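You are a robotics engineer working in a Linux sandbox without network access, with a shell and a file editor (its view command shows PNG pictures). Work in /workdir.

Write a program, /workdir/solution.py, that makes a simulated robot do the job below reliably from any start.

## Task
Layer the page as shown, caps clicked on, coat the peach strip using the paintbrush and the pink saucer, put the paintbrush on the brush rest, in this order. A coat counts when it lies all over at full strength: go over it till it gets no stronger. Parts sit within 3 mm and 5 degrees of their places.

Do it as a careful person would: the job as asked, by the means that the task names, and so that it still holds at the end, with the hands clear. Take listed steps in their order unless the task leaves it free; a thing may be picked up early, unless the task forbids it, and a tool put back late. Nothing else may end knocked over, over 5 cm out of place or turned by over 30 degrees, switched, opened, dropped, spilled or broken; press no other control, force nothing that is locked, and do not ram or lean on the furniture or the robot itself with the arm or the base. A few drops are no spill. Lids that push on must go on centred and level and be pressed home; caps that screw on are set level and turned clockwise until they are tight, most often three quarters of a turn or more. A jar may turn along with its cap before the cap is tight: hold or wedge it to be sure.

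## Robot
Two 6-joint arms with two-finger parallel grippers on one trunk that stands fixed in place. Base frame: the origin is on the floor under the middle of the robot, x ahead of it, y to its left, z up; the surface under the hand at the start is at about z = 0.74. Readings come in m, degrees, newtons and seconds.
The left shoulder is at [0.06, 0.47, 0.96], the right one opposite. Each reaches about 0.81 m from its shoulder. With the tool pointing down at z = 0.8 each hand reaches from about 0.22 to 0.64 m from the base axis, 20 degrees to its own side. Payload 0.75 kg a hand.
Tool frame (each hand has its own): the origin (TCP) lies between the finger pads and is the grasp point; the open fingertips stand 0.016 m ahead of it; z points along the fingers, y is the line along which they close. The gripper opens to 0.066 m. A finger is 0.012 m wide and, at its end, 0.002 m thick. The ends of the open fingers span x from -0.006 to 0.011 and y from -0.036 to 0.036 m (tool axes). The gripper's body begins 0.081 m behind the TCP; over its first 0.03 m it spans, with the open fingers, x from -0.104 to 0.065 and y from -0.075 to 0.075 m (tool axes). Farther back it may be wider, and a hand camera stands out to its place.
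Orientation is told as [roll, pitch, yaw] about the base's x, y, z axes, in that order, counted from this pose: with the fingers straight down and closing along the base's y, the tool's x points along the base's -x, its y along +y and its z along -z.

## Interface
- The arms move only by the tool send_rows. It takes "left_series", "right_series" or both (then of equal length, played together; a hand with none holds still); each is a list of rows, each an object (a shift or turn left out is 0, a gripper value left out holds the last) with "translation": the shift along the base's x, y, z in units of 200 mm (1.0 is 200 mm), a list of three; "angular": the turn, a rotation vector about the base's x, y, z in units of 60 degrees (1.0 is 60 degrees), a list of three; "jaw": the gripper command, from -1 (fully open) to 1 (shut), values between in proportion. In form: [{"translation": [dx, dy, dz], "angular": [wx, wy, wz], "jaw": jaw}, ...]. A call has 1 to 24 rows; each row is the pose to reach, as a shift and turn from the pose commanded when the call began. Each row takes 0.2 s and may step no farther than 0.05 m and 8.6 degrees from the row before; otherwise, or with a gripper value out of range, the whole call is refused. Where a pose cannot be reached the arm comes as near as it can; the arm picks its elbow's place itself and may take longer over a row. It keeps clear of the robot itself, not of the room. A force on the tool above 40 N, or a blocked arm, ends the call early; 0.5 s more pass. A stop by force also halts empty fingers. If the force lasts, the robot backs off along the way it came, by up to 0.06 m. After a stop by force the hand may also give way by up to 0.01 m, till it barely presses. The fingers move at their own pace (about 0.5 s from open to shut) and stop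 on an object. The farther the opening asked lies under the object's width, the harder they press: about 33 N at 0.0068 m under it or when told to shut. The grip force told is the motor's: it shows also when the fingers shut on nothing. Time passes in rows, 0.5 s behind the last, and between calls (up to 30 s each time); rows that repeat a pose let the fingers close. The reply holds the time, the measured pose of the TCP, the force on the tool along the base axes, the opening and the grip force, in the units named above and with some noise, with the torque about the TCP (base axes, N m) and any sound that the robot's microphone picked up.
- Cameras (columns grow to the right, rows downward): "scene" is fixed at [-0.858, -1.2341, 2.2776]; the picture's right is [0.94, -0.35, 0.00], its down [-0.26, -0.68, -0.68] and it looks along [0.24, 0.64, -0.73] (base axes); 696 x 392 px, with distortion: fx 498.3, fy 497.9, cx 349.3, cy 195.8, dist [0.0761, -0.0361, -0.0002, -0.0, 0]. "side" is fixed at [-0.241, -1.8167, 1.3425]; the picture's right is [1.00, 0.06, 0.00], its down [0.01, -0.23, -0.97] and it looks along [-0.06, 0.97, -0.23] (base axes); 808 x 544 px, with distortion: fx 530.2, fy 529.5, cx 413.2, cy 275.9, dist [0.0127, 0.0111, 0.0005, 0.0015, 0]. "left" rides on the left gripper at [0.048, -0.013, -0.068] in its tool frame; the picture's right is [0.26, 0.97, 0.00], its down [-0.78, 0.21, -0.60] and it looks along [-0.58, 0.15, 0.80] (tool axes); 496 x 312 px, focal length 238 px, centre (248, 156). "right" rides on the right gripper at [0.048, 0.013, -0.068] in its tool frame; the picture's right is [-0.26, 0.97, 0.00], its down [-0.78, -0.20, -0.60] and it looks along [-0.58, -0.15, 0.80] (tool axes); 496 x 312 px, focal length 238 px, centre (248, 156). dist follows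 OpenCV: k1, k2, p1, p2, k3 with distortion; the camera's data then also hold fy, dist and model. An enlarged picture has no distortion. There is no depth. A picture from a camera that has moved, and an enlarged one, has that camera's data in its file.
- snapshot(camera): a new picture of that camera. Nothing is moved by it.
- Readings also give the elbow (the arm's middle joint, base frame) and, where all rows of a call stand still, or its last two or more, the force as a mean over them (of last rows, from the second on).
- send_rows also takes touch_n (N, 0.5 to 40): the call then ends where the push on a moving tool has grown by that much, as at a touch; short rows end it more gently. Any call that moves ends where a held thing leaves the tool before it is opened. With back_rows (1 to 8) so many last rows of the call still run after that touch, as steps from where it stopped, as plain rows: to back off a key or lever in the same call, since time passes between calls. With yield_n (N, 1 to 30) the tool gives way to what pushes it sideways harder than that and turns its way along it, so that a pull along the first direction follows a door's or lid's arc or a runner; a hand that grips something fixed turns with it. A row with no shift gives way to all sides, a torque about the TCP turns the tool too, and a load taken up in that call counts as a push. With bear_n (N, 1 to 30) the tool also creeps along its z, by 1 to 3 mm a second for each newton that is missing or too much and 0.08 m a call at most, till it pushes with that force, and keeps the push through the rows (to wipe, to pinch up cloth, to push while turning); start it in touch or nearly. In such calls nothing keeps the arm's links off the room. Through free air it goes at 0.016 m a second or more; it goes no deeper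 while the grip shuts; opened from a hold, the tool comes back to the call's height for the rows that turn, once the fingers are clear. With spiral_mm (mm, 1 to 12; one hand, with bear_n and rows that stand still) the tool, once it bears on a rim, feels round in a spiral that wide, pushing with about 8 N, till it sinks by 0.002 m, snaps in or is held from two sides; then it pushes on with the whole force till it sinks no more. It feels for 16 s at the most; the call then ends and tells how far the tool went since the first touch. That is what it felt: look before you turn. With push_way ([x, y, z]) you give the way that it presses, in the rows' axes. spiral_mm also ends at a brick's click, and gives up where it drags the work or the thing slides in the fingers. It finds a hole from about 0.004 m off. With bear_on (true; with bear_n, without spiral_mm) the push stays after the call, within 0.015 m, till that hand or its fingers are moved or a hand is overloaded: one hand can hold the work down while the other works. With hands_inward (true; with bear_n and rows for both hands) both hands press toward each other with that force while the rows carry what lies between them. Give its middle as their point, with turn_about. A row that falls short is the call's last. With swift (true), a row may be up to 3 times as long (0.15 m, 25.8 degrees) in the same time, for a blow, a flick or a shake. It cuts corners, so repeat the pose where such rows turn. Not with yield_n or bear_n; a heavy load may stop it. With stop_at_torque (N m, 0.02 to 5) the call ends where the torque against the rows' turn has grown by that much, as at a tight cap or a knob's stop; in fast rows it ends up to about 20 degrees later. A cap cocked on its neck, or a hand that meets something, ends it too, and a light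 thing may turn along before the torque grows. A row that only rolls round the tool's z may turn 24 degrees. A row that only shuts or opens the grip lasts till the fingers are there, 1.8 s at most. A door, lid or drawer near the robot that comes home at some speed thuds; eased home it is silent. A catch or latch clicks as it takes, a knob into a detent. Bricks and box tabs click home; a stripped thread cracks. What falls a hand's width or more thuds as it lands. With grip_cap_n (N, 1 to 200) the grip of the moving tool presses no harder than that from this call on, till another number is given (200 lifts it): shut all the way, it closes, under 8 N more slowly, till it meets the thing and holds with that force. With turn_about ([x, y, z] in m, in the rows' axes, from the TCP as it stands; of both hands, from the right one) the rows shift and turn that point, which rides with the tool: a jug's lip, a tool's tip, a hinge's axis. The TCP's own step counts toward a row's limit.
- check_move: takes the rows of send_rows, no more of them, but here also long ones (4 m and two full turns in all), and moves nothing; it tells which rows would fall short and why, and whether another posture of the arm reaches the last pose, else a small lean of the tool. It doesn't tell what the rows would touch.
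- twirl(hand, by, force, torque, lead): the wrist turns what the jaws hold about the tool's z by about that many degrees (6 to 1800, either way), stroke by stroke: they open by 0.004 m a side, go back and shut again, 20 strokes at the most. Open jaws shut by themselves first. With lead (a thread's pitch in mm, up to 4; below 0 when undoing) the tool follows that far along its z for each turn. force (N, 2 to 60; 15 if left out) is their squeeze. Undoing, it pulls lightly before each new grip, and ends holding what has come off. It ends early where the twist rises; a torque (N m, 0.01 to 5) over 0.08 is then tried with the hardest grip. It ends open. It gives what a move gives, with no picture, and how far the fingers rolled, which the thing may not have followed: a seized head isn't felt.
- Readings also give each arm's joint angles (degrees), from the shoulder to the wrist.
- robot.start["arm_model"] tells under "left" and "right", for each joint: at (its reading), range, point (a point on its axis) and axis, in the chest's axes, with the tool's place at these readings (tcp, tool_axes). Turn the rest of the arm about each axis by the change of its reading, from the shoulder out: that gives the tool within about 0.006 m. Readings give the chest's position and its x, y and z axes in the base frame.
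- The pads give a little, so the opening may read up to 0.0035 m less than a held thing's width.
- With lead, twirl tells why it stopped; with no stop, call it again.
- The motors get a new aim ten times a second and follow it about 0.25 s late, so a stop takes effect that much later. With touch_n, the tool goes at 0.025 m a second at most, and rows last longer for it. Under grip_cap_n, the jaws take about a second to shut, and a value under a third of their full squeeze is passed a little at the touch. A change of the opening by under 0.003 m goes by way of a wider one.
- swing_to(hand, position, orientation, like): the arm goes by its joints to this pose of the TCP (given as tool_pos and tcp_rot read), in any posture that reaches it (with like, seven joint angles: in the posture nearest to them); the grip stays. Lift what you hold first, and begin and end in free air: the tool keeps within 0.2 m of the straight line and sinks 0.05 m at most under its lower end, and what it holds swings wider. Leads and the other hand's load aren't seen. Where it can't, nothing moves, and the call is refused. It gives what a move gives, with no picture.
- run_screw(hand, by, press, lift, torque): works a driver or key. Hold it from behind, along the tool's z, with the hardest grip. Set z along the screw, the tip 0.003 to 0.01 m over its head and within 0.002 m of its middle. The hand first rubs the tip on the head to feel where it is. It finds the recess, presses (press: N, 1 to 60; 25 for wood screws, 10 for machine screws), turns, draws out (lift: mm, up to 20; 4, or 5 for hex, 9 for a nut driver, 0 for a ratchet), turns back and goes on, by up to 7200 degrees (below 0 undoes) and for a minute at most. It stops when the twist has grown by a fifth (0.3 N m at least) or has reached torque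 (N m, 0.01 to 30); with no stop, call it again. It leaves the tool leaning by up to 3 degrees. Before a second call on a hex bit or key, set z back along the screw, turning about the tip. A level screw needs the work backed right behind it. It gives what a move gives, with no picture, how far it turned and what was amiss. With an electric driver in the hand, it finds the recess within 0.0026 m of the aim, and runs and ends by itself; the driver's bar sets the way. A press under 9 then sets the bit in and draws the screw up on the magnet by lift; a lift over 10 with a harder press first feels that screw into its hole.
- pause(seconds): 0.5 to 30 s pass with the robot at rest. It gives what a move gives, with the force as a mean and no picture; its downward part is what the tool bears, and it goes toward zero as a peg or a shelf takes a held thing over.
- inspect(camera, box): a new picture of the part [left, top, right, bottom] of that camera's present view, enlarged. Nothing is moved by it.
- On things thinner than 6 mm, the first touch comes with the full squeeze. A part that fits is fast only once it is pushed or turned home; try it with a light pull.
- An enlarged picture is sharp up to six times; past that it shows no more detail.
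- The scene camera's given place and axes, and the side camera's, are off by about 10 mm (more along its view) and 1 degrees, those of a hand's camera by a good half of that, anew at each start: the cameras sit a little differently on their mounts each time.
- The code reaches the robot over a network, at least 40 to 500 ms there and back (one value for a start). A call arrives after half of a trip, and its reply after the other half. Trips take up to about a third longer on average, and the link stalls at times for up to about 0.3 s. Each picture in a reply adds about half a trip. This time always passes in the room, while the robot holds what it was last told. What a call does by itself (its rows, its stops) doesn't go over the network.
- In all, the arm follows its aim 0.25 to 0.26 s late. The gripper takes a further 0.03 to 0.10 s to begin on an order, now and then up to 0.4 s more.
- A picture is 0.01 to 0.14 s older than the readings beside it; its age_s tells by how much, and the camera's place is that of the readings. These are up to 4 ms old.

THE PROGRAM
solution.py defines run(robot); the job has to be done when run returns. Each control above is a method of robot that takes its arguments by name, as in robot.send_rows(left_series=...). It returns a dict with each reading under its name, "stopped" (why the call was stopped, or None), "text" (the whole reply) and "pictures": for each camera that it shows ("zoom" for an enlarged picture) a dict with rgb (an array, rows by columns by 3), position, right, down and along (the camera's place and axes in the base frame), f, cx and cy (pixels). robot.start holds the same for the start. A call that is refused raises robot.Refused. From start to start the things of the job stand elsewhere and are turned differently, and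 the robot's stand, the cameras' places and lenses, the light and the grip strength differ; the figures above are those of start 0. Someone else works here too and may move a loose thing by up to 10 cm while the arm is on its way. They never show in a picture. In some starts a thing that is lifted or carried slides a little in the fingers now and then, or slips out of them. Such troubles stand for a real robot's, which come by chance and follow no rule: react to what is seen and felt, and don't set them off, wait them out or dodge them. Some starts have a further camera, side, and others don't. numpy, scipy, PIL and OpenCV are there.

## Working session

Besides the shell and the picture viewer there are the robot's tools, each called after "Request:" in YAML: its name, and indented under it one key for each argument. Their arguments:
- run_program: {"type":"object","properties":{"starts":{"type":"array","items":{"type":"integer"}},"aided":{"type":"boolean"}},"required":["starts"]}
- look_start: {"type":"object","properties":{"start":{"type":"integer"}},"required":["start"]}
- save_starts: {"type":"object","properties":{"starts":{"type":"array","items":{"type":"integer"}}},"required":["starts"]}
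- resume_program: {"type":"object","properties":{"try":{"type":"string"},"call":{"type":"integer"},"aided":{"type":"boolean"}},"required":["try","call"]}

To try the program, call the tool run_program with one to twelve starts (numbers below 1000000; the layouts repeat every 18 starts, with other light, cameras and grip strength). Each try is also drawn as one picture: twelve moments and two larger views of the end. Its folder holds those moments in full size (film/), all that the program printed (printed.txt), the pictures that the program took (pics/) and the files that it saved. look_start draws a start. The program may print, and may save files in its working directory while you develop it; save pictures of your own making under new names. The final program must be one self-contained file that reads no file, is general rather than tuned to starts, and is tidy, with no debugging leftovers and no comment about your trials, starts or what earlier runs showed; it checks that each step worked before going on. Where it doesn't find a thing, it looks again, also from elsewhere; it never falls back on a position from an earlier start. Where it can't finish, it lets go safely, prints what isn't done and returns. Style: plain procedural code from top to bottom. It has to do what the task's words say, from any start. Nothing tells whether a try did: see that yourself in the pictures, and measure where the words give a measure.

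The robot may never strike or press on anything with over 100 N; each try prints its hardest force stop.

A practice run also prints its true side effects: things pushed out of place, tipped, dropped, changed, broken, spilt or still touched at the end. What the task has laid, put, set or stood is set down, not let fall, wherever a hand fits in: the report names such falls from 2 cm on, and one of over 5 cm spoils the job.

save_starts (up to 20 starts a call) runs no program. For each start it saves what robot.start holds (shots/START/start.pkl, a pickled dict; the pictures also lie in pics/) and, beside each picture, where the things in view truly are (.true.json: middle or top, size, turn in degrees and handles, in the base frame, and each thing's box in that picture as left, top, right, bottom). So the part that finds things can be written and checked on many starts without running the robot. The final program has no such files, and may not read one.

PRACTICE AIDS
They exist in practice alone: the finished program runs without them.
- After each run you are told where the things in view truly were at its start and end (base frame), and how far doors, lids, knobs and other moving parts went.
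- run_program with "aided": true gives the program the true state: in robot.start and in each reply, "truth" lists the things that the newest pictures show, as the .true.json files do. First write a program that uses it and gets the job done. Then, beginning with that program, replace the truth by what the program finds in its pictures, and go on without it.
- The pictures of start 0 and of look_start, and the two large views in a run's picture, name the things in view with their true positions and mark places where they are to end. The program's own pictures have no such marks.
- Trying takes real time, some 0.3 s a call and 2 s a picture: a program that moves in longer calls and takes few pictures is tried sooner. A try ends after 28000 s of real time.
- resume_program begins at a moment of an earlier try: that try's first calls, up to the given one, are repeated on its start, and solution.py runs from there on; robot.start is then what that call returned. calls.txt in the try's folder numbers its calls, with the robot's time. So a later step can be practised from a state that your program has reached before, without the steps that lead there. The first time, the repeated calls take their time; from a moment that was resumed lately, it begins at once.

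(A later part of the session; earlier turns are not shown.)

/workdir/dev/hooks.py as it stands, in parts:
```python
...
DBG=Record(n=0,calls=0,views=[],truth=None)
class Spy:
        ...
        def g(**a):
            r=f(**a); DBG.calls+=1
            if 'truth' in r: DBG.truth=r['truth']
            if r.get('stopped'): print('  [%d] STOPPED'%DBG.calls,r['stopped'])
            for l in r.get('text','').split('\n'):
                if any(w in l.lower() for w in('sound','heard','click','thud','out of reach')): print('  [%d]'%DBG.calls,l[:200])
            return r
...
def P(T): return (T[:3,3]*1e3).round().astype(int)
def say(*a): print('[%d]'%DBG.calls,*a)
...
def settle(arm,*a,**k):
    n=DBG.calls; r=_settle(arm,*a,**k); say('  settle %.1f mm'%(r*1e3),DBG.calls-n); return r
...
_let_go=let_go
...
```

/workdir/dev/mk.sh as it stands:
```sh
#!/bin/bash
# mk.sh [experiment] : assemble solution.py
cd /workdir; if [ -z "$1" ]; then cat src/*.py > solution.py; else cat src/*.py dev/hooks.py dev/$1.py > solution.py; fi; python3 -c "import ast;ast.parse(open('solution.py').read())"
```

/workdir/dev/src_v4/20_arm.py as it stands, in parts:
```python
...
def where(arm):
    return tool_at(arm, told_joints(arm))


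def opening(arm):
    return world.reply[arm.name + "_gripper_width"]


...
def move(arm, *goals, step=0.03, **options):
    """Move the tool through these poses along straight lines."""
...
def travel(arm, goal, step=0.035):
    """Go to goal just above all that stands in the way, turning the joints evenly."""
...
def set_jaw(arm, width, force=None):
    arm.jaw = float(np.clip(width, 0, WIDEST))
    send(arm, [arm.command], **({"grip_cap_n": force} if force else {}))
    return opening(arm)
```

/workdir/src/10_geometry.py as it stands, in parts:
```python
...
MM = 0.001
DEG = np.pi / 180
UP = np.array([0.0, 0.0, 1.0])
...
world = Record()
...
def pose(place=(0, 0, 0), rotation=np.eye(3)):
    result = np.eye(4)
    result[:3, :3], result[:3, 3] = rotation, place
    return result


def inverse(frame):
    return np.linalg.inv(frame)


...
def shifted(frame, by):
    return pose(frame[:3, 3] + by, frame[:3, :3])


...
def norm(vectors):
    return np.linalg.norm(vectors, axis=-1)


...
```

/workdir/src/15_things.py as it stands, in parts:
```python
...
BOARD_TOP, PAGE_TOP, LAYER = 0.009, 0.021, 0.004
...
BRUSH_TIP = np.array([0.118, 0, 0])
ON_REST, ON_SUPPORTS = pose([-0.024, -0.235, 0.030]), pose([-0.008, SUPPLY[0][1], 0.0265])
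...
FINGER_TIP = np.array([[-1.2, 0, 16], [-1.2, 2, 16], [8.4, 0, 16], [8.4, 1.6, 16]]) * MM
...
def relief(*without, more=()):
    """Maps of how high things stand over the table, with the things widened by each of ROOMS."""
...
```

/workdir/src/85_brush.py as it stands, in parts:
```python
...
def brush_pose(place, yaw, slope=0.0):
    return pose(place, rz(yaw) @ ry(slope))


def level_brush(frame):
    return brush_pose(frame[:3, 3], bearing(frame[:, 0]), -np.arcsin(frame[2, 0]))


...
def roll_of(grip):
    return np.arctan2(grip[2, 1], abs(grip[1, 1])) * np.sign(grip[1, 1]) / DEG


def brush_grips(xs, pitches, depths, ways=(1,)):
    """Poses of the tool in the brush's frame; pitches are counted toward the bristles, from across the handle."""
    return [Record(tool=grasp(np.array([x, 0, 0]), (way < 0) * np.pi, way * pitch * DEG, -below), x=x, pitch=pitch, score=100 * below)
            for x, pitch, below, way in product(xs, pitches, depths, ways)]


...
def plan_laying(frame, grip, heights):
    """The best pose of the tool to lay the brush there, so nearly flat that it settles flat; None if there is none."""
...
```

Request:
resume_program:
  try: "044_start0"
  call: 454
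  aided: true

```text
start 0: the program ran to its end; ended at 1197 s after 197 calls; force stops 0; side effects: page brush is still touched; picture: runs/051_start0/film.png
truly, at the start (base frame, m): blue strip middle [0.44, 0.275, 0.763], turned -90.0 degrees; blue strip middle [0.44, -0.1, 0.763], turned -90.0 degrees; black strip middle [0.44, 0.355, 0.763], turned -90.0 degrees; black strip middle [0.44, 0.425, 0.763], turned -90.0 degrees; peach strip middle [0.44, 0.188, 0.763], turned -90.0 degrees; post cap middle [0.461, -0.264, 0.755], turned 53.0 degrees; post cap middle [0.576, -0.062, 0.755], turned -141.0 degrees; post cap middle [0.283, 0.088, 0.747], turned 86.0 degrees; post cap middle [0.49, -0.226, 0.755], turned -106.0 degrees; post cap middle [0.407, -0.405, 0.746], turned 103.0 degrees; paintbrush middle [0.514, -0.193, 0.769], turned 171.0 degrees; pink saucer middle [0.496, -0.38, 0.753], turned 12.0 degrees; brush rest top [0.415, -0.185, 0.765], turned 90.0 degrees; paintbrush bristles middle [0.41, -0.177, 0.773], turned to 0.1 degrees (shut -45.0, open 45.0); journal with brass posts middle [0.44, 0.05, 0.765], turned -90.0 degrees; brown work board middle [0.44, 0.05, 0.755], turned -90.0 degrees
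truly, at the end (base frame, m): blue strip middle [0.438, 0.09, 0.763], turned -90.0 degrees; blue strip middle [0.438, 0.01, 0.763], turned -90.0 degrees; black strip middle [0.438, 0.09, 0.767], turned -90.0 degrees; black strip middle [0.438, 0.009, 0.767], turned -90.0 degrees; peach strip middle [0.438, 0.051, 0.771], turned -90.0 degrees; post cap middle [0.353, 0.01, 0.776], turned 99.0 degrees; post cap middle [0.525, 0.09, 0.776], turned -168.0 degrees; post cap middle [0.525, 0.01, 0.776], turned -26.0 degrees; post cap middle [0.353, 0.05, 0.78], turned 127.0 degrees; post cap middle [0.353, 0.09, 0.776], turned -73.0 degrees; post cap middle [0.525, 0.05, 0.78], turned -168.0 degrees; paintbrush middle [0.375, -0.112, 0.854], turned 28.0 degrees; pink saucer middle [0.496, -0.381, 0.753], turned 12.0 degrees; brush rest top [0.414, -0.185, 0.765], turned 90.0 degrees; paintbrush bristles middle [0.458, -0.067, 0.808], turned to 0.1 degrees (shut -45.0, open 45.0); journal with brass posts middle [0.439, 0.05, 0.765], turned -90.0 degrees
truly, parts that move: paintbrush bristles turns from -45 (shut) to 45 (open) degrees: 0.1 at the start, -26.9 to 0.1 on the way, 0.1 at the end
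.2  0.  -0.   0.1  0. ] 36 0.48 True
[631]   loc fit_grip brush [-0.7 -0.4 -1.1 22.6 -1.   0.1] 84 0.45 True
[631]   loc fit_grip brush [-0.8 -1.9 -3.9 25.1 -1.8  0.9] 86 0.47 True
[631]   loc fit_grip brush [-0.4 -0.  -0.1 -2.8 -1.   0.5] 93 0.51 True
[631]   loc fit_grip brush [-0.6 -0.1 -0.1 -3.7 -0.8  0.4] 93 0.51 True
[631]   loc fit_grip brush [-0.6 -4.  -2.8 -4.3 -1.9  1.9] 90 0.49 True
[631]   loc fit_grip brush [ -1.6  -0.2  -2.  -40.6  14.6   6.8] 77 0.43 True
[631] SHOWN loaded True grip [3 2 4] pitch 13.3 roll -30 w 0.009
[632] T shown pivot [  16. -121.   71.] bend 0.1 c in tool [ 3. -0.  5.] pitch 14.2 roll -31 w 0.009 F [1.4, 1.4, 0.3] vs belief [ 0.8 -1.2 -0.6  1.4  0.4 -1.3]
[632] STROKE 0.003 [(70, 25, 1.2), (70, 35, 2.0)]
[640]   loc fit_grip brush [-0.7 -0.4 -0.7 22.3 -4.1  0.4] 77 0.42 True
[640]   loc fit_grip brush [ 0.3 -0.4 -0.6 25.3 -5.5  1.8] 88 0.48 True
[640]   loc fit_grip brush [ 0.1 -0.1 -0.1 -2.2 -4.4  2.5] 83 0.46 True
[640]   loc fit_grip brush [ 0.3 -0.6 -0.2 -3.5 -4.8  3.1] 89 0.49 True
[640]   loc fit_grip brush [ 0.5 -0.9 -0.4 -3.8 -5.1  3.6] 90 0.49 True
[640]   loc fit_grip brush [ -2.4   0.1  -5.7 -38.9  17.8   5.9] 68 0.38 True
[640] SHOWN loaded True grip [3 2 4] pitch 7.6 roll -30 w 0.0088
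[641] T shown pivot [  15. -118.   73.] bend 0.1 c in tool [ 3. -1.  5.] pitch 9.6 roll -31 w 0.0088 F [-2.1, -2.2, -0.1] vs belief [ 0.3 -1.1 -0.6  0.9  1.2 -1.9]
[642]   shades 93/97/104/100 93/100/103/100 66/83/95/94 54/77/95/92 55/72/91/89 53/71/90/92 50/71/90/93 47/70/95/96 48/72/96/97 56/75/95/97 61/78/99/101 50/74/98/99
  [644] sight right False [0. 0. 0. 0. 0. 0.] left [0. 0. 0. 0. 0. 0.]
[644]   loc dip saucer [ 0.  -0.2  0.  -0.1  0.1  0. ] 36 0.47 True
[650]   loc fit_grip brush [-0.5 -0.5 -1.1 23.   0.  -0.3] 77 0.41 True
[650]   loc fit_grip brush [-0.7 -1.6 -3.3 25.4 -0.5  0.2] 85 0.46 True
[650]   loc fit_grip brush [-0.2 -0.1 -0.2 -2.9 -0.3  0.1] 85 0.46 True
[650]   loc fit_grip brush [-0.3 -0.7 -0.5 -3.7 -0.3  0.1] 89 0.49 True
[650]   loc fit_grip brush [-0.5 -1.2 -0.8 -3.8 -0.2 -0.1] 89 0.49 True
[650]   loc fit_grip brush [ -2.   -0.   -4.7 -41.2  13.5   6.7] 77 0.43 True
[650] SHOWN loaded True grip [3 3 4] pitch 7.3 roll -30 w 0.009
[651] T shown pivot [  13. -121.   72.] bend 0.1 c in tool [ 4. -1.  4.] pitch 9.3 roll -31 w 0.009 F [-2.5, -4.1, -0.2] vs belief [ 0.3 -0.6  0.6  1.1  1.4 -1.7]
[651] STROKE 0.0045000000000000005 [None, (80, 35, 1.9)]
[651] SETBACK the paintbrush has shifted in the fingers
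```

```bash
cd /workdir; grep -v "loc fit_grip\|sight" runs/051_start0/printed.txt | cut -c1-210
```

```text
[454] STEP coat_strip [] t=748
[454] TAKE right brush [  55 -512    9] tilt 3 yaw 30 pitch 17 w 0.03 score 3.50
[457]   loc see_before_g brush [-0.5  0.3  0.1 -0.2 -0.  -0.2] 83 0.72 True
[458]   settle 1.1 mm 0
[459]   settle 0.9 mm 0
[460]   held 0.0115 [-0.6  0.3 -0.8  0.2 -0.   0.1]
[464] SHOWN loaded False grip [12  1 14] pitch 17.2 roll -3 w 0.0115
[465] T shown pivot [  16. -117.   63.] bend 0.1 c in tool [14. -0. 10.] pitch 18.1 roll -0 w 0.0115 F [0.3, 1.6, 0.0] vs belief [ 1.4  0.1  0.6 -3.2  0.9 -0.1]
[466]   settle 1.2 mm 0
  [467] let go [   5.  -148.2   42.5] F [-2.5, -2.6, 0.7] None w 0.0115 33.0
[472]   loc see_brush brush [-0.5  1.8 -0.1 -4.8 -0.1  0.4] 116 0.89 True
[472] TAKE right brush [  -7 -148   26] tilt 0 yaw 0 pitch 38 w 0.03 score 6.45
[474]   loc see_before_g brush [ 0.7 -0.7  0.2  0.1  0.1  0. ] 85 0.80 True
[475]   settle 0.5 mm 0
[476]   settle 0.5 mm 0
[477]   held 0.0112 [-0.8 -0.7  0.3 -0.1  0.1  0. ]
[481] SHOWN loaded False grip [-1  0  5] pitch 36.1 roll 0 w 0.011
[482] T shown pivot [  16. -118.   73.] bend 0.1 c in tool [ 1. -0.  5.] pitch 37.0 roll -5 w 0.011 F [-0.3, -0.8, 0.6] vs belief [ 1.3 -0.2  0.7  5.4  0.8 -1.2]
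[483]   shades 106/106/109/105 106/108/109/105 106/109/107/106 107/109/110/106 109/109/110/105 110/107/108/106 107/109/109/107 104/107/110/106 104/106/108/104 106/107/106/103 106/106/108/105 103/106/108/104
[485]   loc dip saucer [-1.   0.3  0.  -0.1  0.  -0. ] 28 0.38 False
[492] FIND saucer True [  56 -429   16] 0 9
[498] SHOWN loaded False grip [3 2 3] pitch 35.9 roll -30 w 0.009
[499] T shown pivot [  17. -118.   73.] bend 0.1 c in tool [0. 0. 3.] pitch 35.4 roll -30 w 0.009 F [0.6, 0.6, -0.9] vs belief [ 4.7  0.4  0.1 -0.2 -0.9 -0.4]
[501]   loc dip saucer [-0.4 -0.3  0.  -0.   0.   0. ] 34 0.47 True
[507] SHOWN loaded False grip [1 2 3] pitch 30.7 roll -30 w 0.009
[508] T shown pivot [  18. -116.   73.] bend 0.1 c in tool [-0. -0.  4.] pitch 32.5 roll -31 w 0.009 F [-0.7, -1.3, -0.4] vs belief [ 2.5  0.2  0.4  0.7  1.  -1.8]
[510]   loc dip saucer [ 0.2  0.3  0.  -0.   0.1  0. ] 34 0.46 True
[516] SHOWN loaded False grip [1 2 3] pitch 25.5 roll -30 w 0.009
[517] T shown pivot [  15. -117.   72.] bend 0.1 c in tool [ 1. -1.  4.] pitch 28.0 roll -31 w 0.009 F [-0.8, 0.2, 0.0] vs belief [ 2.  -1.   0.6  0.9  1.9 -1.8]
[517] SETBACK the paintbrush takes up no paint
[518]   settle 1.4 mm 0
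  [519] let go [  -6.8 -147.2   35. ] F [-1.1, -2.3, 0.1] None w 0.0088 33.5
[529] FIND brush True [  -6 -143   26] 0 0
[529] TAKE right brush [  -6 -143   26] tilt 0 yaw 0 pitch 38 w 0.03 score 6.45
[531]   loc see_before_g brush [ 1.  -1.   0.3  0.2  0.1  0. ] 83 0.80 True
[532]   settle 1.2 mm 0
[534]   settle 1.0 mm 1
[535]   held 0.0115 [-1.5 -1.   0.8 -0.2  0.1  0.1]
[539] SHOWN loaded False grip [1 0 5] pitch 36.5 roll 4 w 0.0115
[540] T shown pivot [  14. -118.   73.] bend 0.1 c in tool [3. 0. 4.] pitch 36.9 roll -0 w 0.0115 F [-0.2, -0.5, 0.2] vs belief [ 1.1  0.4  0.3  3.8  0.4 -0.8]
[541]   shades 106/106/109/105 106/108/109/105 106/109/107/105 107/109/110/106 109/109/110/105 110/107/108/106 107/109/109/107 104/107/110/106 104/106/108/104 106/107/106/103 106/106/108/105 104/107/108/103
[543]   loc dip saucer [-0.3 -0.2  0.  -0.   0.1 -0. ] 35 0.47 True
[549] SHOWN loaded False grip [2 0 6] pitch 32.2 roll 1 w 0.0112
[550] T shown pivot [  18. -121.   72.] bend 0.1 c in tool [3. 0. 4.] pitch 33.8 roll -4 w 0.0112 F [-0.2, 0.8, -0.5] vs belief [ 1.4  0.2  0.7  4.4  1.6 -2.5]
[552]   loc dip saucer [ 0.3 -0.   0.  -0.   0.1 -0. ] 35 0.47 True
[558] SHOWN loaded False grip [5 1 3] pitch 31.5 roll -30 w 0.009
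[559] T shown pivot [  17. -118.   72.] bend 0.1 c in tool [ 2. -0.  3.] pitch 30.9 roll -32 w 0.009 F [0.1, -0.3, -0.8] vs belief [ 4.8 -1.2  0.   2.  -0.6  0.2]
[561]   loc dip saucer [ 0.1 -0.1  0.  -0.   0.1 -0. ] 34 0.46 True
[567] SHOWN loaded True grip [1 2 3] pitch 25.7 roll -30 w 0.009
[568] T shown pivot [  17. -114.   76.] bend 0.1 c in tool [ 3. -1.  3.] pitch 27.4 roll -32 w 0.009 F [-0.8, -2.9, -0.2] vs belief [ 0.2 -1.6 -0.   1.7  1.6 -0.7]
[568] STROKE 0 [(70, 30, 1.7), (70, 35, 2.0)]
[576] SHOWN loaded True grip [2 1 3] pitch 23.1 roll -30 w 0.009
[577] T shown pivot [  15. -121.   72.] bend 0.1 c in tool [ 3. -0.  4.] pitch 25.1 roll -32 w 0.009 F [0.4, 0.3, 0.4] vs belief [ 0.6 -1.3 -0.7  1.9  1.2 -1.8]
[578]   shades 91/96/103/99 91/99/103/99 67/84/94/93 57/80/97/92 61/76/94/89 60/77/94/92 55/76/94/93 49/72/97/96 48/72/97/97 58/76/95/97 65/82/100/100 55/78/99/97
[580]   loc dip saucer [-0.1 -0.1  0.  -0.   0.1  0. ] 33 0.45 False
[587] FIND saucer True [  56 -429   16] 0 9
[593] SHOWN loaded True grip [2 2 3] pitch 22.7 roll -30 w 0.009
[594] T shown pivot [  13. -122.   68.] bend 0.1 c in tool [ 3. -0.  4.] pitch 24.3 roll -32 w 0.009 F [-0.3, 0.0, -0.4] vs belief [ 0.9 -0.8 -0.3  1.7  0.8 -1.7]
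[594] STROKE 0 [(70, 30, 1.6), (70, 35, 2.0)]
[602] SHOWN loaded True grip [2 2 4] pitch 19.8 roll -30 w 0.009
[603] T shown pivot [  16. -122.   71.] bend 0.1 c in tool [ 3. -1.  4.] pitch 22.0 roll -31 w 0.009 F [-0.4, -0.1, -0.3] vs belief [ 0.5 -1.   0.   1.2  1.3 -2.2]
[604]   shades 92/97/103/99 91/99/103/99 66/84/95/93 56/79/97/93 59/76/94/89 60/78/94/93 56/77/94/94 50/73/97/96 49/73/97/97 57/76/95/97 64/81/100/100 54/78/98/98
[606]   loc dip saucer [-0.3 -0.   0.  -0.   0.1 -0. ] 33 0.45 True
[612] SHOWN loaded True grip [2 1 4] pitch 18.8 roll -30 w 0.009
[613] T shown pivot [  14. -121.   70.] bend 0.1 c in tool [ 3. -1.  4.] pitch 20.2 roll -31 w 0.009 F [0.8, 0.8, 1.2] vs belief [ 0.2 -1.6  0.   1.3  1.  -1.1]
[613] STROKE 0.0015 [(70, 25, 1.5), (70, 35, 2.0)]
[621] SHOWN loaded True grip [2 2 4] pitch 14.4 roll -30 w 0.009
[622] T shown pivot [  17. -118.   73.] bend 0.1 c in tool [ 3. -1.  4.] pitch 16.7 roll -31 w 0.009 F [1.7, 2.0, -0.9] vs belief [ 0.3 -1.6 -0.3  1.2  1.5 -2.1]
[623]   shades 93/97/104/100 92/99/103/100 65/82/94/94 54/77/96/93 56/73/93/90 56/75/93/93 54/75/94/94 49/72/97/97 49/73/97/97 56/74/95/97 62/78/99/100 51/75/98/98
[625]   loc dip saucer [ 0.3 -0.2  0.  -0.   0.1  0. ] 36 0.48 True
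[631] SHOWN loaded True grip [3 2 4] pitch 13.3 roll -30 w 0.009
[632] T shown pivot [  16. -121.   71.] bend 0.1 c in tool [ 3. -0.  5.] pitch 14.2 roll -31 w 0.009 F [1.4, 1.4, 0.3] vs belief [ 0.8 -1.2 -0.6  1.4  0.4 -1.3]
[632] STROKE 0.003 [(70, 25, 1.2), (70, 35, 2.0)]
[640] SHOWN loaded True grip [3 2 4] pitch 7.6 roll -30 w 0.0088
[641] T shown pivot [  15. -118.   73.] bend 0.1 c in tool [ 3. -1.  5.] pitch 9.6 roll -31 w 0.0088 F [-2.1, -2.2, -0.1] vs belief [ 0.3 -1.1 -0.6  0.9  1.2 -1.9]
[642]   shades 93/97/104/100 93/100/103/100 66/83/95/94 54/77/95/92 55/72/91/89 53/71/90/92 50/71/90/93 47/70/95/96 48/72/96/97 56/75/95/97 61/78/99/101 50/74/98/99
[644]   loc dip saucer [ 0.  -0.2  0.  -0.1  0.1  0. ] 36 0.47 True
[650] SHOWN loaded True grip [3 3 4] pitch 7.3 roll -30 w 0.009
[651] T shown pivot [  13. -121.   72.] bend 0.1 c in tool [ 4. -1.  4.] pitch 9.3 roll -31 w 0.009 F [-2.5, -4.1, -0.2] vs belief [ 0.3 -0.6  0.6  1.1  1.4 -1.7]
[651] STROKE 0.0045000000000000005 [None, (80, 35, 1.9)]
[651] SETBACK the paintbrush has shifted in the fingers
```

```bash
cd /workdir/dev; cat >> hooks.py <<'E'
def restore_view(robot,run,n):
    import glob
    vars(world).update(pickle.load(open(glob.glob('/workdir/runs/%s*/v%04d.pkl'%(run,n))[0],'rb'))['world']); world.robot=Spy(robot); world.reply=robot.start; DBG.calls=n
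E
cat > x27.py <<'E'
J=np.array((.438,.05,.74))
def tb(cam='scene'):
    r=world.robot.snapshot(camera=cam); T={t['name']:t for t in r.get('truth',[])}
    if 'paintbrush' not in T or 'paintbrush bristles' not in T: return tb('right' if cam=='scene' else 'side' if cam=='right' else 'left')
    b,h=T['paintbrush'],T['paintbrush bristles']; c=np.array(b['centre'])-J; p=np.array(h['pivot'])-J
    x=(p-c)/norm(p-c); y=np.array(h['axis'],float); y-=x*(x@y); y/=norm(y); y*=np.sign(np.cross(x,y)[2])
    return pose(p-x*.096,np.array([x,y,np.cross(x,y)]).T),h['now']
def gi(g): return 'pitch %.1f roll %.0f at %s'%(np.arcsin(g[0,2])/DEG,roll_of(g),P(g))
DBG.deep=0
def run(robot):
    restore_view(robot,'051',472); arm=world.right; global settle; settle=_settle
    for x,pitch,below in ((-15,45,8.3),(-15,45,12),(0,45,8.3),(0,45,12),(15,45,8.3),(-15,30,8.3),(15,20,12),(-8,45,15)):
        B,_=tb(); world.brush.pose=B; G=brush_grips([x*MM],[pitch],[below*MM])[0].tool; tool=level_brush(B)@G
        arm.jaw=.03; travel(arm,shifted(tool,.012*UP)); move(arm,tool,step=.005); settle(arm,tool,MM,FINGER_TIP,3); set_jaw(arm,0,200)
        arm.held=world.brush; move(arm,shifted(where(arm),.04*UP)); arm.grip=inverse(tb()[0])@where(arm)
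        say('GRIP',x,pitch,below,'lay roll %.0f'%(np.arcsin(B[2,1])/DEG),gi(arm.grip),opening(arm),world.reply['right_finger_force'])
        for k in range(3):
            a,b=(brush_pose([xx,-.33,BOARD_TOP-.0075],45*DEG,35*DEG)@pose(-BRUSH_TIP)@arm.grip for xx in (.10,.02))
            travel(arm,shifted(a,.02*UP)); move(arm,a,step=.006); move(arm,b,step=.012); B,bend=tb(); old=arm.grip
            arm.grip=inverse(B)@where(arm); say('   bend',bend,gi(arm.grip),opening(arm)); move(arm,shifted(where(arm),.03*UP))
        plan=plan_laying(ON_SUPPORTS,arm.grip,relief(world.brush)); travel(arm,shifted(plan.tool,.012*UP)); move(arm,plan.tool,step=.004); _let_go(arm,.022)
E
./mk.sh x27
```

```text
(no output)
```

Request:
resume_program:
  try: "051_start0"
  call: 472
  aided: true

```text
start 0: the program ran to its end; ended at 1174 s after 214 calls; force stops 0; side effects: none; picture: runs/052_start0/film.png
truly, at the start (base frame, m): blue strip middle [0.44, 0.275, 0.763], turned -90.0 degrees; blue strip middle [0.44, -0.1, 0.763], turned -90.0 degrees; black strip middle [0.44, 0.355, 0.763], turned -90.0 degrees; black strip middle [0.44, 0.425, 0.763], turned -90.0 degrees; peach strip middle [0.44, 0.188, 0.763], turned -90.0 degrees; post cap middle [0.461, -0.264, 0.755], turned 53.0 degrees; post cap middle [0.576, -0.062, 0.755], turned -141.0 degrees; post cap middle [0.283, 0.088, 0.747], turned 86.0 degrees; post cap middle [0.49, -0.226, 0.755], turned -106.0 degrees; post cap middle [0.407, -0.405, 0.746], turned 103.0 degrees; paintbrush middle [0.514, -0.193, 0.769], turned 171.0 degrees; pink saucer middle [0.496, -0.38, 0.753], turned 12.0 degrees; brush rest top [0.415, -0.185, 0.765], turned 90.0 degrees; paintbrush bristles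 middle [0.41, -0.177, 0.773], turned to 0.1 degrees (shut -45.0, open 45.0); journal with brass posts middle [0.44, 0.05, 0.765], turned -90.0 degrees; brown work board middle [0.44, 0.05, 0.755], turned -90.0 degrees
truly, at the end (base frame, m): blue strip middle [0.438, 0.09, 0.763], turned -90.0 degrees; blue strip middle [0.438, 0.01, 0.763], turned -90.0 degrees; black strip middle [0.438, 0.09, 0.767], turned -90.0 degrees; black strip middle [0.438, 0.009, 0.767], turned -90.0 degrees; peach strip middle [0.438, 0.051, 0.771], turned -90.0 degrees; post cap middle [0.353, 0.05, 0.78], turned 127.0 degrees; post cap middle [0.353, 0.09, 0.776], turned -73.0 degrees; paintbrush middle [0.429, -0.095, 0.766], turned 0.0 degrees; pink saucer middle [0.495, -0.382, 0.753], turned 12.0 degrees; brush rest top [0.414, -0.185, 0.765], turned 90.0 degrees; paintbrush bristles middle [0.534, -0.096, 0.767], turned to 0.1 degrees (shut -45.0, open 45.0); journal with brass posts middle [0.439, 0.05, 0.765], turned -90.0 degrees; brown work board middle [0.439, 0.05, 0.755], turned -90.0 degrees; leaflet middle [0.751, 0.047, 0.873], turned -83.0 degrees; cream work board middle [0.72, 0.05, 0.563], turned -90.0 degrees
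truly, parts that move: paintbrush bristles turns from -45 (shut) to 45 (open) degrees: 0.1 at the start, -24 to 0.1 on the way, 0.1 at the end
[479] GRIP -15 45 8.3 lay roll -0 pitch 46.1 roll -29 at [-19   2   6] 0.0085 33.1
[483]    bend -12.1 pitch 46.1 roll -29 at [-20   4   5] 0.0085
[488]    bend -10.6 pitch 46.2 roll -29 at [-19   4   5] 0.0085
[493]    bend -15.0 pitch 46.1 roll -29 at [-19   4   5] 0.0085
[504] GRIP -15 45 12 lay roll 0 pitch 45.6 roll -34 at [-16   0   1] 0.0083 32.7
[508]    bend -13.8 pitch 46.5 roll -34 at [-15   0   0] 0.0083
[513]    bend -10.1 pitch 45.4 roll -33 at [-16   1  -1] 0.0083
[518]    bend -13.6 pitch 44.9 roll -33 at [-16   1  -1] 0.0083
[531] GRIP 0 45 8.3 lay roll 0 pitch 45.2 roll -32 at [-5  1  4] 0.009 33.1
[535]    bend -9.2 pitch 44.8 roll -32 at [-5  4  2] 0.009
[540]    bend -14.2 pitch 43.8 roll -32 at [-5  3  3] 0.009
[545]    bend -11.3 pitch 43.8 roll -31 at [-4  3  3] 0.009
[557] GRIP 0 45 12 lay roll 0 pitch 46.0 roll -30 at [0 2 3] 0.009 32.8
[561]    bend -9.9 pitch 45.9 roll -30 at [-1  2  2] 0.009
[566]    bend -16.2 pitch 44.5 roll -30 at [0 3 2] 0.009
[571]    bend -7.7 pitch 43.4 roll -31 at [0 3 3] 0.009
[584] GRIP 15 45 8.3 lay roll -0 pitch 45.8 roll -9 at [11  0  8] 0.0105 32.4
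[588]    bend -13.8 pitch 44.8 roll -10 at [11  2  7] 0.0105
[593]    bend -14.3 pitch 43.5 roll -11 at [11  2  8] 0.0105
[598]    bend 0.1 pitch 35.8 roll -29 at [13  5  8] 0.0095
[612] GRIP -15 30 8.3 lay roll 0 pitch 30.0 roll -35 at [-17   5   9] 0.0085 32.5
[616]    bend -13.0 pitch 29.8 roll -34 at [-17   6   7] 0.0085
[621]    bend -18.0 pitch 29.5 roll -34 at [-18   6   8] 0.0085
[626]    bend -19.1 pitch 29.5 roll -33 at [-17   6   6] 0.0085
[639] GRIP 15 20 12 lay roll 0 pitch 20.8 roll -27 at [16  0  3] 0.009 32.7
[643]    bend -15.2 pitch 20.5 roll -27 at [15  2  1] 0.009
[648]    bend -11.0 pitch 18.6 roll -27 at [16  2  2] 0.009
[653]    bend -14.3 pitch 18.0 roll -27 at [16  2  2] 0.009
[667] GRIP -8 45 15 lay roll 0 pitch 45.4 roll -5 at [-5 -1  3] 0.0107 32.4
[671]    bend -2.0 pitch 40.9 roll -29 at [-5  2  2] 0.0088
[676]    bend -17.5 pitch 39.7 roll -29 at [-5  2  2] 0.0088
[681]    bend -3.7 pitch 37.7 roll -29 at [-4  3  2] 0.0088
```

```bash
cd /workdir; wc -l src/*; cat src/87_paint*; cat src/90_job*
```

```text
  113 src/10_geometry.py
  130 src/15_things.py
  267 src/20_arm.py
  198 src/30_vision.py
  130 src/40_calibration.py
  197 src/50_find.py
  131 src/60_handling.py
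   69 src/70_strips.py
  148 src/80_caps.py
  114 src/85_brush.py
  155 src/87_paint.py
   62 src/90_job.py
 1714 total


# ---------------------------------------------------------------- painting

def aim_brush(place, grip, yaws, slopes, heights):
    """The best pose of the brush's tip, pressed lightly on that place, with the tool's pose as seen from the tip."""
    aims, hold = [], pose(-BRUSH_TIP) @ grip
    points = np.vstack([hand_points(WIDTH["brush"]), carry(inverse(grip), np.vstack([HANDLE, FERRULE]))])
    for yaw, slope in product(yaws, slopes):
        tip = brush_pose(place - 0.011 * np.sin(slope * DEG) * UP, yaw * DEG, slope * DEG)
        score = ease(world.right, tip @ hold, points, heights) - abs(yaw - yaws[0]) / 150 - abs(slope - slopes[0]) / 25
        aims.append(Record(score=score, tip=tip, hold=hold))
    return best(aims)


def stroke_ends(grip, heights):
    """The aims of the brush at the far and the near end of a stroke; None for one that is out of reach."""
    return [aim_brush(np.array([x, 0, PAINT_TOP]), grip, yaws, (35, 30, 25), heights)
            for x, yaws in ((STROKE_END, (50, 40, 60, 30, 70)), (-STROKE_END, (70, 80, 60, 90, 50)))]


def painting_grips(heights):
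    """Deep grips with which the strip is in reach and the brush can be laid on its rest, whichever way the handle rolls."""
    grips = brush_grips((0, -0.015, -0.076), (45, 38, 30), DEEP)
    for grip, roll in product(grips, (-30, 30)):
        tool = rolled(grip.tool, roll)
        needs = [stroke_ends(tool, heights)[0], plan_laying(ON_REST, tool, heights)]
        grip.score += sum(need.score if need else -5 for need in needs) / 2 + 20 * grip.x
    return [grip for grip in grips if grip.score > max(grip.score for grip in grips) - 1.5]


def take_for_painting():
    """Take the brush deep between the fingers. For that it has to lie high: on its rest, or else on the supports."""
    brush = world.brush
    for _ in range(6):
        seek(brush)
        heights, flat = relief(brush), abs(brush.pose[2, 2]) > np.cos(15 * DEG)
        plan = flat and best(rate_grips(brush.pose, painting_grips(heights), heights))
        if plan:
            return take(plan)
        plan = flat and best(rate_grips(brush.pose, carrying_grips(heights), heights))
        if plan:
            take(plan)
            show_brush()
            lay_brush(ON_SUPPORTS)
        else:
            move_brush_aside()
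    raise Trouble("the paintbrush can't be gripped for painting")


def watch_page():
    """Bring the left hand to where its camera sees the whole page and what is held beside it."""
    arm = world.left
    post = within_reach(arm, hand_pose([0, 0.24, 0.22], -90 * DEG, 8 * DEG))
    if norm(where(arm)[:3, 3] - post[:3, 3]) > 0.02:
        arm.jaw = WIDEST
        travel(arm, post)


def show_brush():
    """Let the left camera find how the brush sits in the fingers. Returns whether there is paint on the bristles.

    The handle has six sides, and under load it rolls till two of them lie against the pads.
    """
    arm = world.right
    travel(arm, within_reach(arm, brush_pose([0.03, -0.11, 0.06], 30 * DEG, 25 * DEG) @ pose(-BRUSH_TIP) @ arm.grip))
    watch_page()
    sight(look(world.left))
    view = look(world.left, carry(where(arm) @ inverse(arm.grip), [0.1, 0, 0]), 0.2)
    unrolled = rolled(arm.grip, -roll_of(arm.grip))
    fit_grip(arm, view, [rolled(unrolled, roll) for roll in (0, -30, 30)], inverse(unrolled) @ pose([unrolled[0, 3], 0, 0]),
             np.array([4 * MM, 1.2 * MM, 2 * MM, 3 * DEG, 4 * DEG, 0.7 * DEG]))
    roll = roll_of(arm.grip)
    if abs(roll) > 15:
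        arm.grip = rolled(arm.grip, np.copysign(30, roll) - roll)
    inside = fill(np.zeros(view.fingers.shape, np.uint8), view, carry(world.brush.pose, BRISTLES)) > 0
    return np.sum(cue(view, "paint")[inside] > 30) > 0.25 * inside.sum()


def shades():
    """How light the coat is, patch by patch, against the bare ends of the strip; rows run along the strip."""
    view = look(world.left, [0, 0, PAINT_TOP], 0.26)
    xs, ys = (np.arange(MM / 2 - half, half, MM) for half in PAINT_HALF)
    coated, bare = (from_above(view, along, ys, PAINT_TOP)[0][..., 1] for along in (xs, np.r_[-0.097:-0.078:MM, 0.078:0.097:MM]))
    return cv2.resize(coated, (4, 12), interpolation=cv2.INTER_AREA) / np.percentile(bare, 65)


def dip(deeper):
    """Work the bristles to and fro in the saucer."""
    arm, saucer = world.right, world.saucer
    seek(saucer)
    doubt = np.r_[4 * MM, 4 * MM, 0.2 * MM, 0.5 * DEG, 0.5 * DEG, 0.1 * DEG]
    fit = locate([look_at(arm, saucer.pose[:3, 3], 0.21)], saucer, saucer.pose, doubt, 13)
    saucer.pose, saucer.lost = fit.pose, not fit.seen
    seek(saucer)
    pool, outward = carry(saucer.pose, POOL).mean(0), bearing(saucer.pose[:3, 3] - arm.shoulder) / DEG
    yaws = outward + np.array([0, 25, -25, 50, -50, 75, -75])
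    aim = aim_brush(pool + (MM - deeper) * UP, arm.grip, yaws, (40, 46, 34), relief(world.brush, saucer))
    if not aim:
        raise Trouble("the saucer is out of the brush's reach")
    across = np.cross(saucer.pose[:3, 2], rz(bearing(aim.tip[:, 0]))[:, 0])
    travel(arm, shifted(aim.tip @ aim.hold, 0.025 * UP))
    move(arm, *[shifted(aim.tip @ aim.hold, by * MM * across) for by in (0, 8, -8, 8, -8, 8, -8, 0)], step=0.009)
    move(arm, shifted(where(arm), HOVER * UP), step=0.012)


def stroke(deeper):
    """Brush to and fro along the strip."""
    arm = world.right
    ends = stroke_ends(arm.grip, relief(world.brush))
    if not all(ends):
        raise Setback("the paintbrush has shifted in the fingers")
    far, near = (shifted(end.tip, -deeper * UP) for end in ends)
    tips, hold = [far], ends[0].hold
    for end, aside in ((near, 0), (far, -6), (near, -6), (near, 6), (far, 6), (far, 0), (near, 0)):
        tips += between(tips[-1], shifted(end, [0, aside * MM, 0]), 0.012, 5 * DEG)
    travel(arm, shifted(far @ hold, 0.02 * UP))
    move(arm, *[within_reach(arm, tip @ hold) for tip in tips], step=0.016)
    move(arm, shifted(where(arm), HOVER * UP), step=0.012)


def coat_strip():
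    """Dip and brush till the coat is dark all along the strip and gets no stronger."""
    take_for_painting()
    show_brush()
    before, deeper = shades(), 0
    for _ in range(12):
        for extra in (0, 2 * MM, 4 * MM):
            dip(deeper / 2 + extra)
            if show_brush():
                break
        else:
            raise Setback("the paintbrush takes up no paint")
        stroke(deeper)
        show_brush()
        now = shades()
        if (before - now).max() < 0.05:
            if now[:, ::3].max() < 0.68:
                return
            deeper = min(deeper + 1.5 * MM, 6 * MM)
        before = now
    print("The coat may not be at full strength everywhere.")


def rest_brush():
    """Lay the brush on its rest, and see that it lies there."""
    if not world.right.held:
        seek(world.brush)
        if lies_on(world.brush, ON_REST):
            return
        take_for_painting()
        show_brush()
    lay_brush(ON_REST)
    if not lies_on(world.brush, ON_REST):
        raise Setback("the paintbrush doesn't lie on its rest")


# ---------------------------------------------------------------- the job

def set_up(robot):
    world.robot, world.reply, world.sounds, world.failures = robot, robot.start, [], []
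    world.left, world.right = make_arm("left", -1), make_arm("right", 1)
    lay_out_board()
    for arm in (world.left, world.right):
        swing(arm, told_joints(arm))


def survey():
    views = calibrate_arm(world.right)
    find(world.brush, views)
    find(world.saucer, views)
    note_caps(views + calibrate_arm(world.left))


def clear_brush():
    seek(world.brush)
    if not lies_on(world.brush, ON_REST):
        move_brush_aside()


def check_page():
    """See that every post has its cap, and cap it anew if not."""
    park(world.right)
    watch_page()
    sight(look(world.left))
    views = {side: look(world.left, [side * POST_X, 0, 0.04], 0.15) for side in (1, -1)}
    for post in filter(lambda post: post.cap, world.posts):
        view = views[np.sign(post.pose[0, 3])]
        inside = fill(np.zeros(view.fingers.shape, np.uint8), view, carry(post.cap.pose, CAP)) & ~view.fingers > 0
        if np.sum(brassiness(view.rgb)[inside] > 0.35) < 0.3 * inside.sum():
            post.cap.lost, post.cap = True, None
    for post in filter(lambda post: not post.cap, world.posts):
        cap_post(post)


def withdraw():
    for arm in (world.right, world.left):
        put_back(arm)
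        park(arm)


def run(robot):
    set_up(robot)
    steps = [("finding the things", survey), ("getting the paintbrush out of the way", clear_brush)]
    steps += [("laying the %s layer" % kind, lay_layer, level) for level, (kind, _) in enumerate(LAYERS)]
    steps += [("capping post %d" % number, cap_post, post) for number, post in enumerate(world.posts, 1)]
    steps += [("checking the page", check_page), ("coating the peach strip", coat_strip), ("laying the paintbrush on its rest", rest_brush)]
    try:
        while steps:
            keep_trying(*steps[0][1:])
            steps.pop(0)
    except (Trouble, robot.Refused) as trouble:
        print("Stopped: %s. Not done: %s." % (trouble, "; ".join(step[0] for step in steps)))
    try:
        keep_trying(withdraw)
    except (Trouble, robot.Refused) as trouble:
        print("The arms are not drawn back: %s." % trouble)
```

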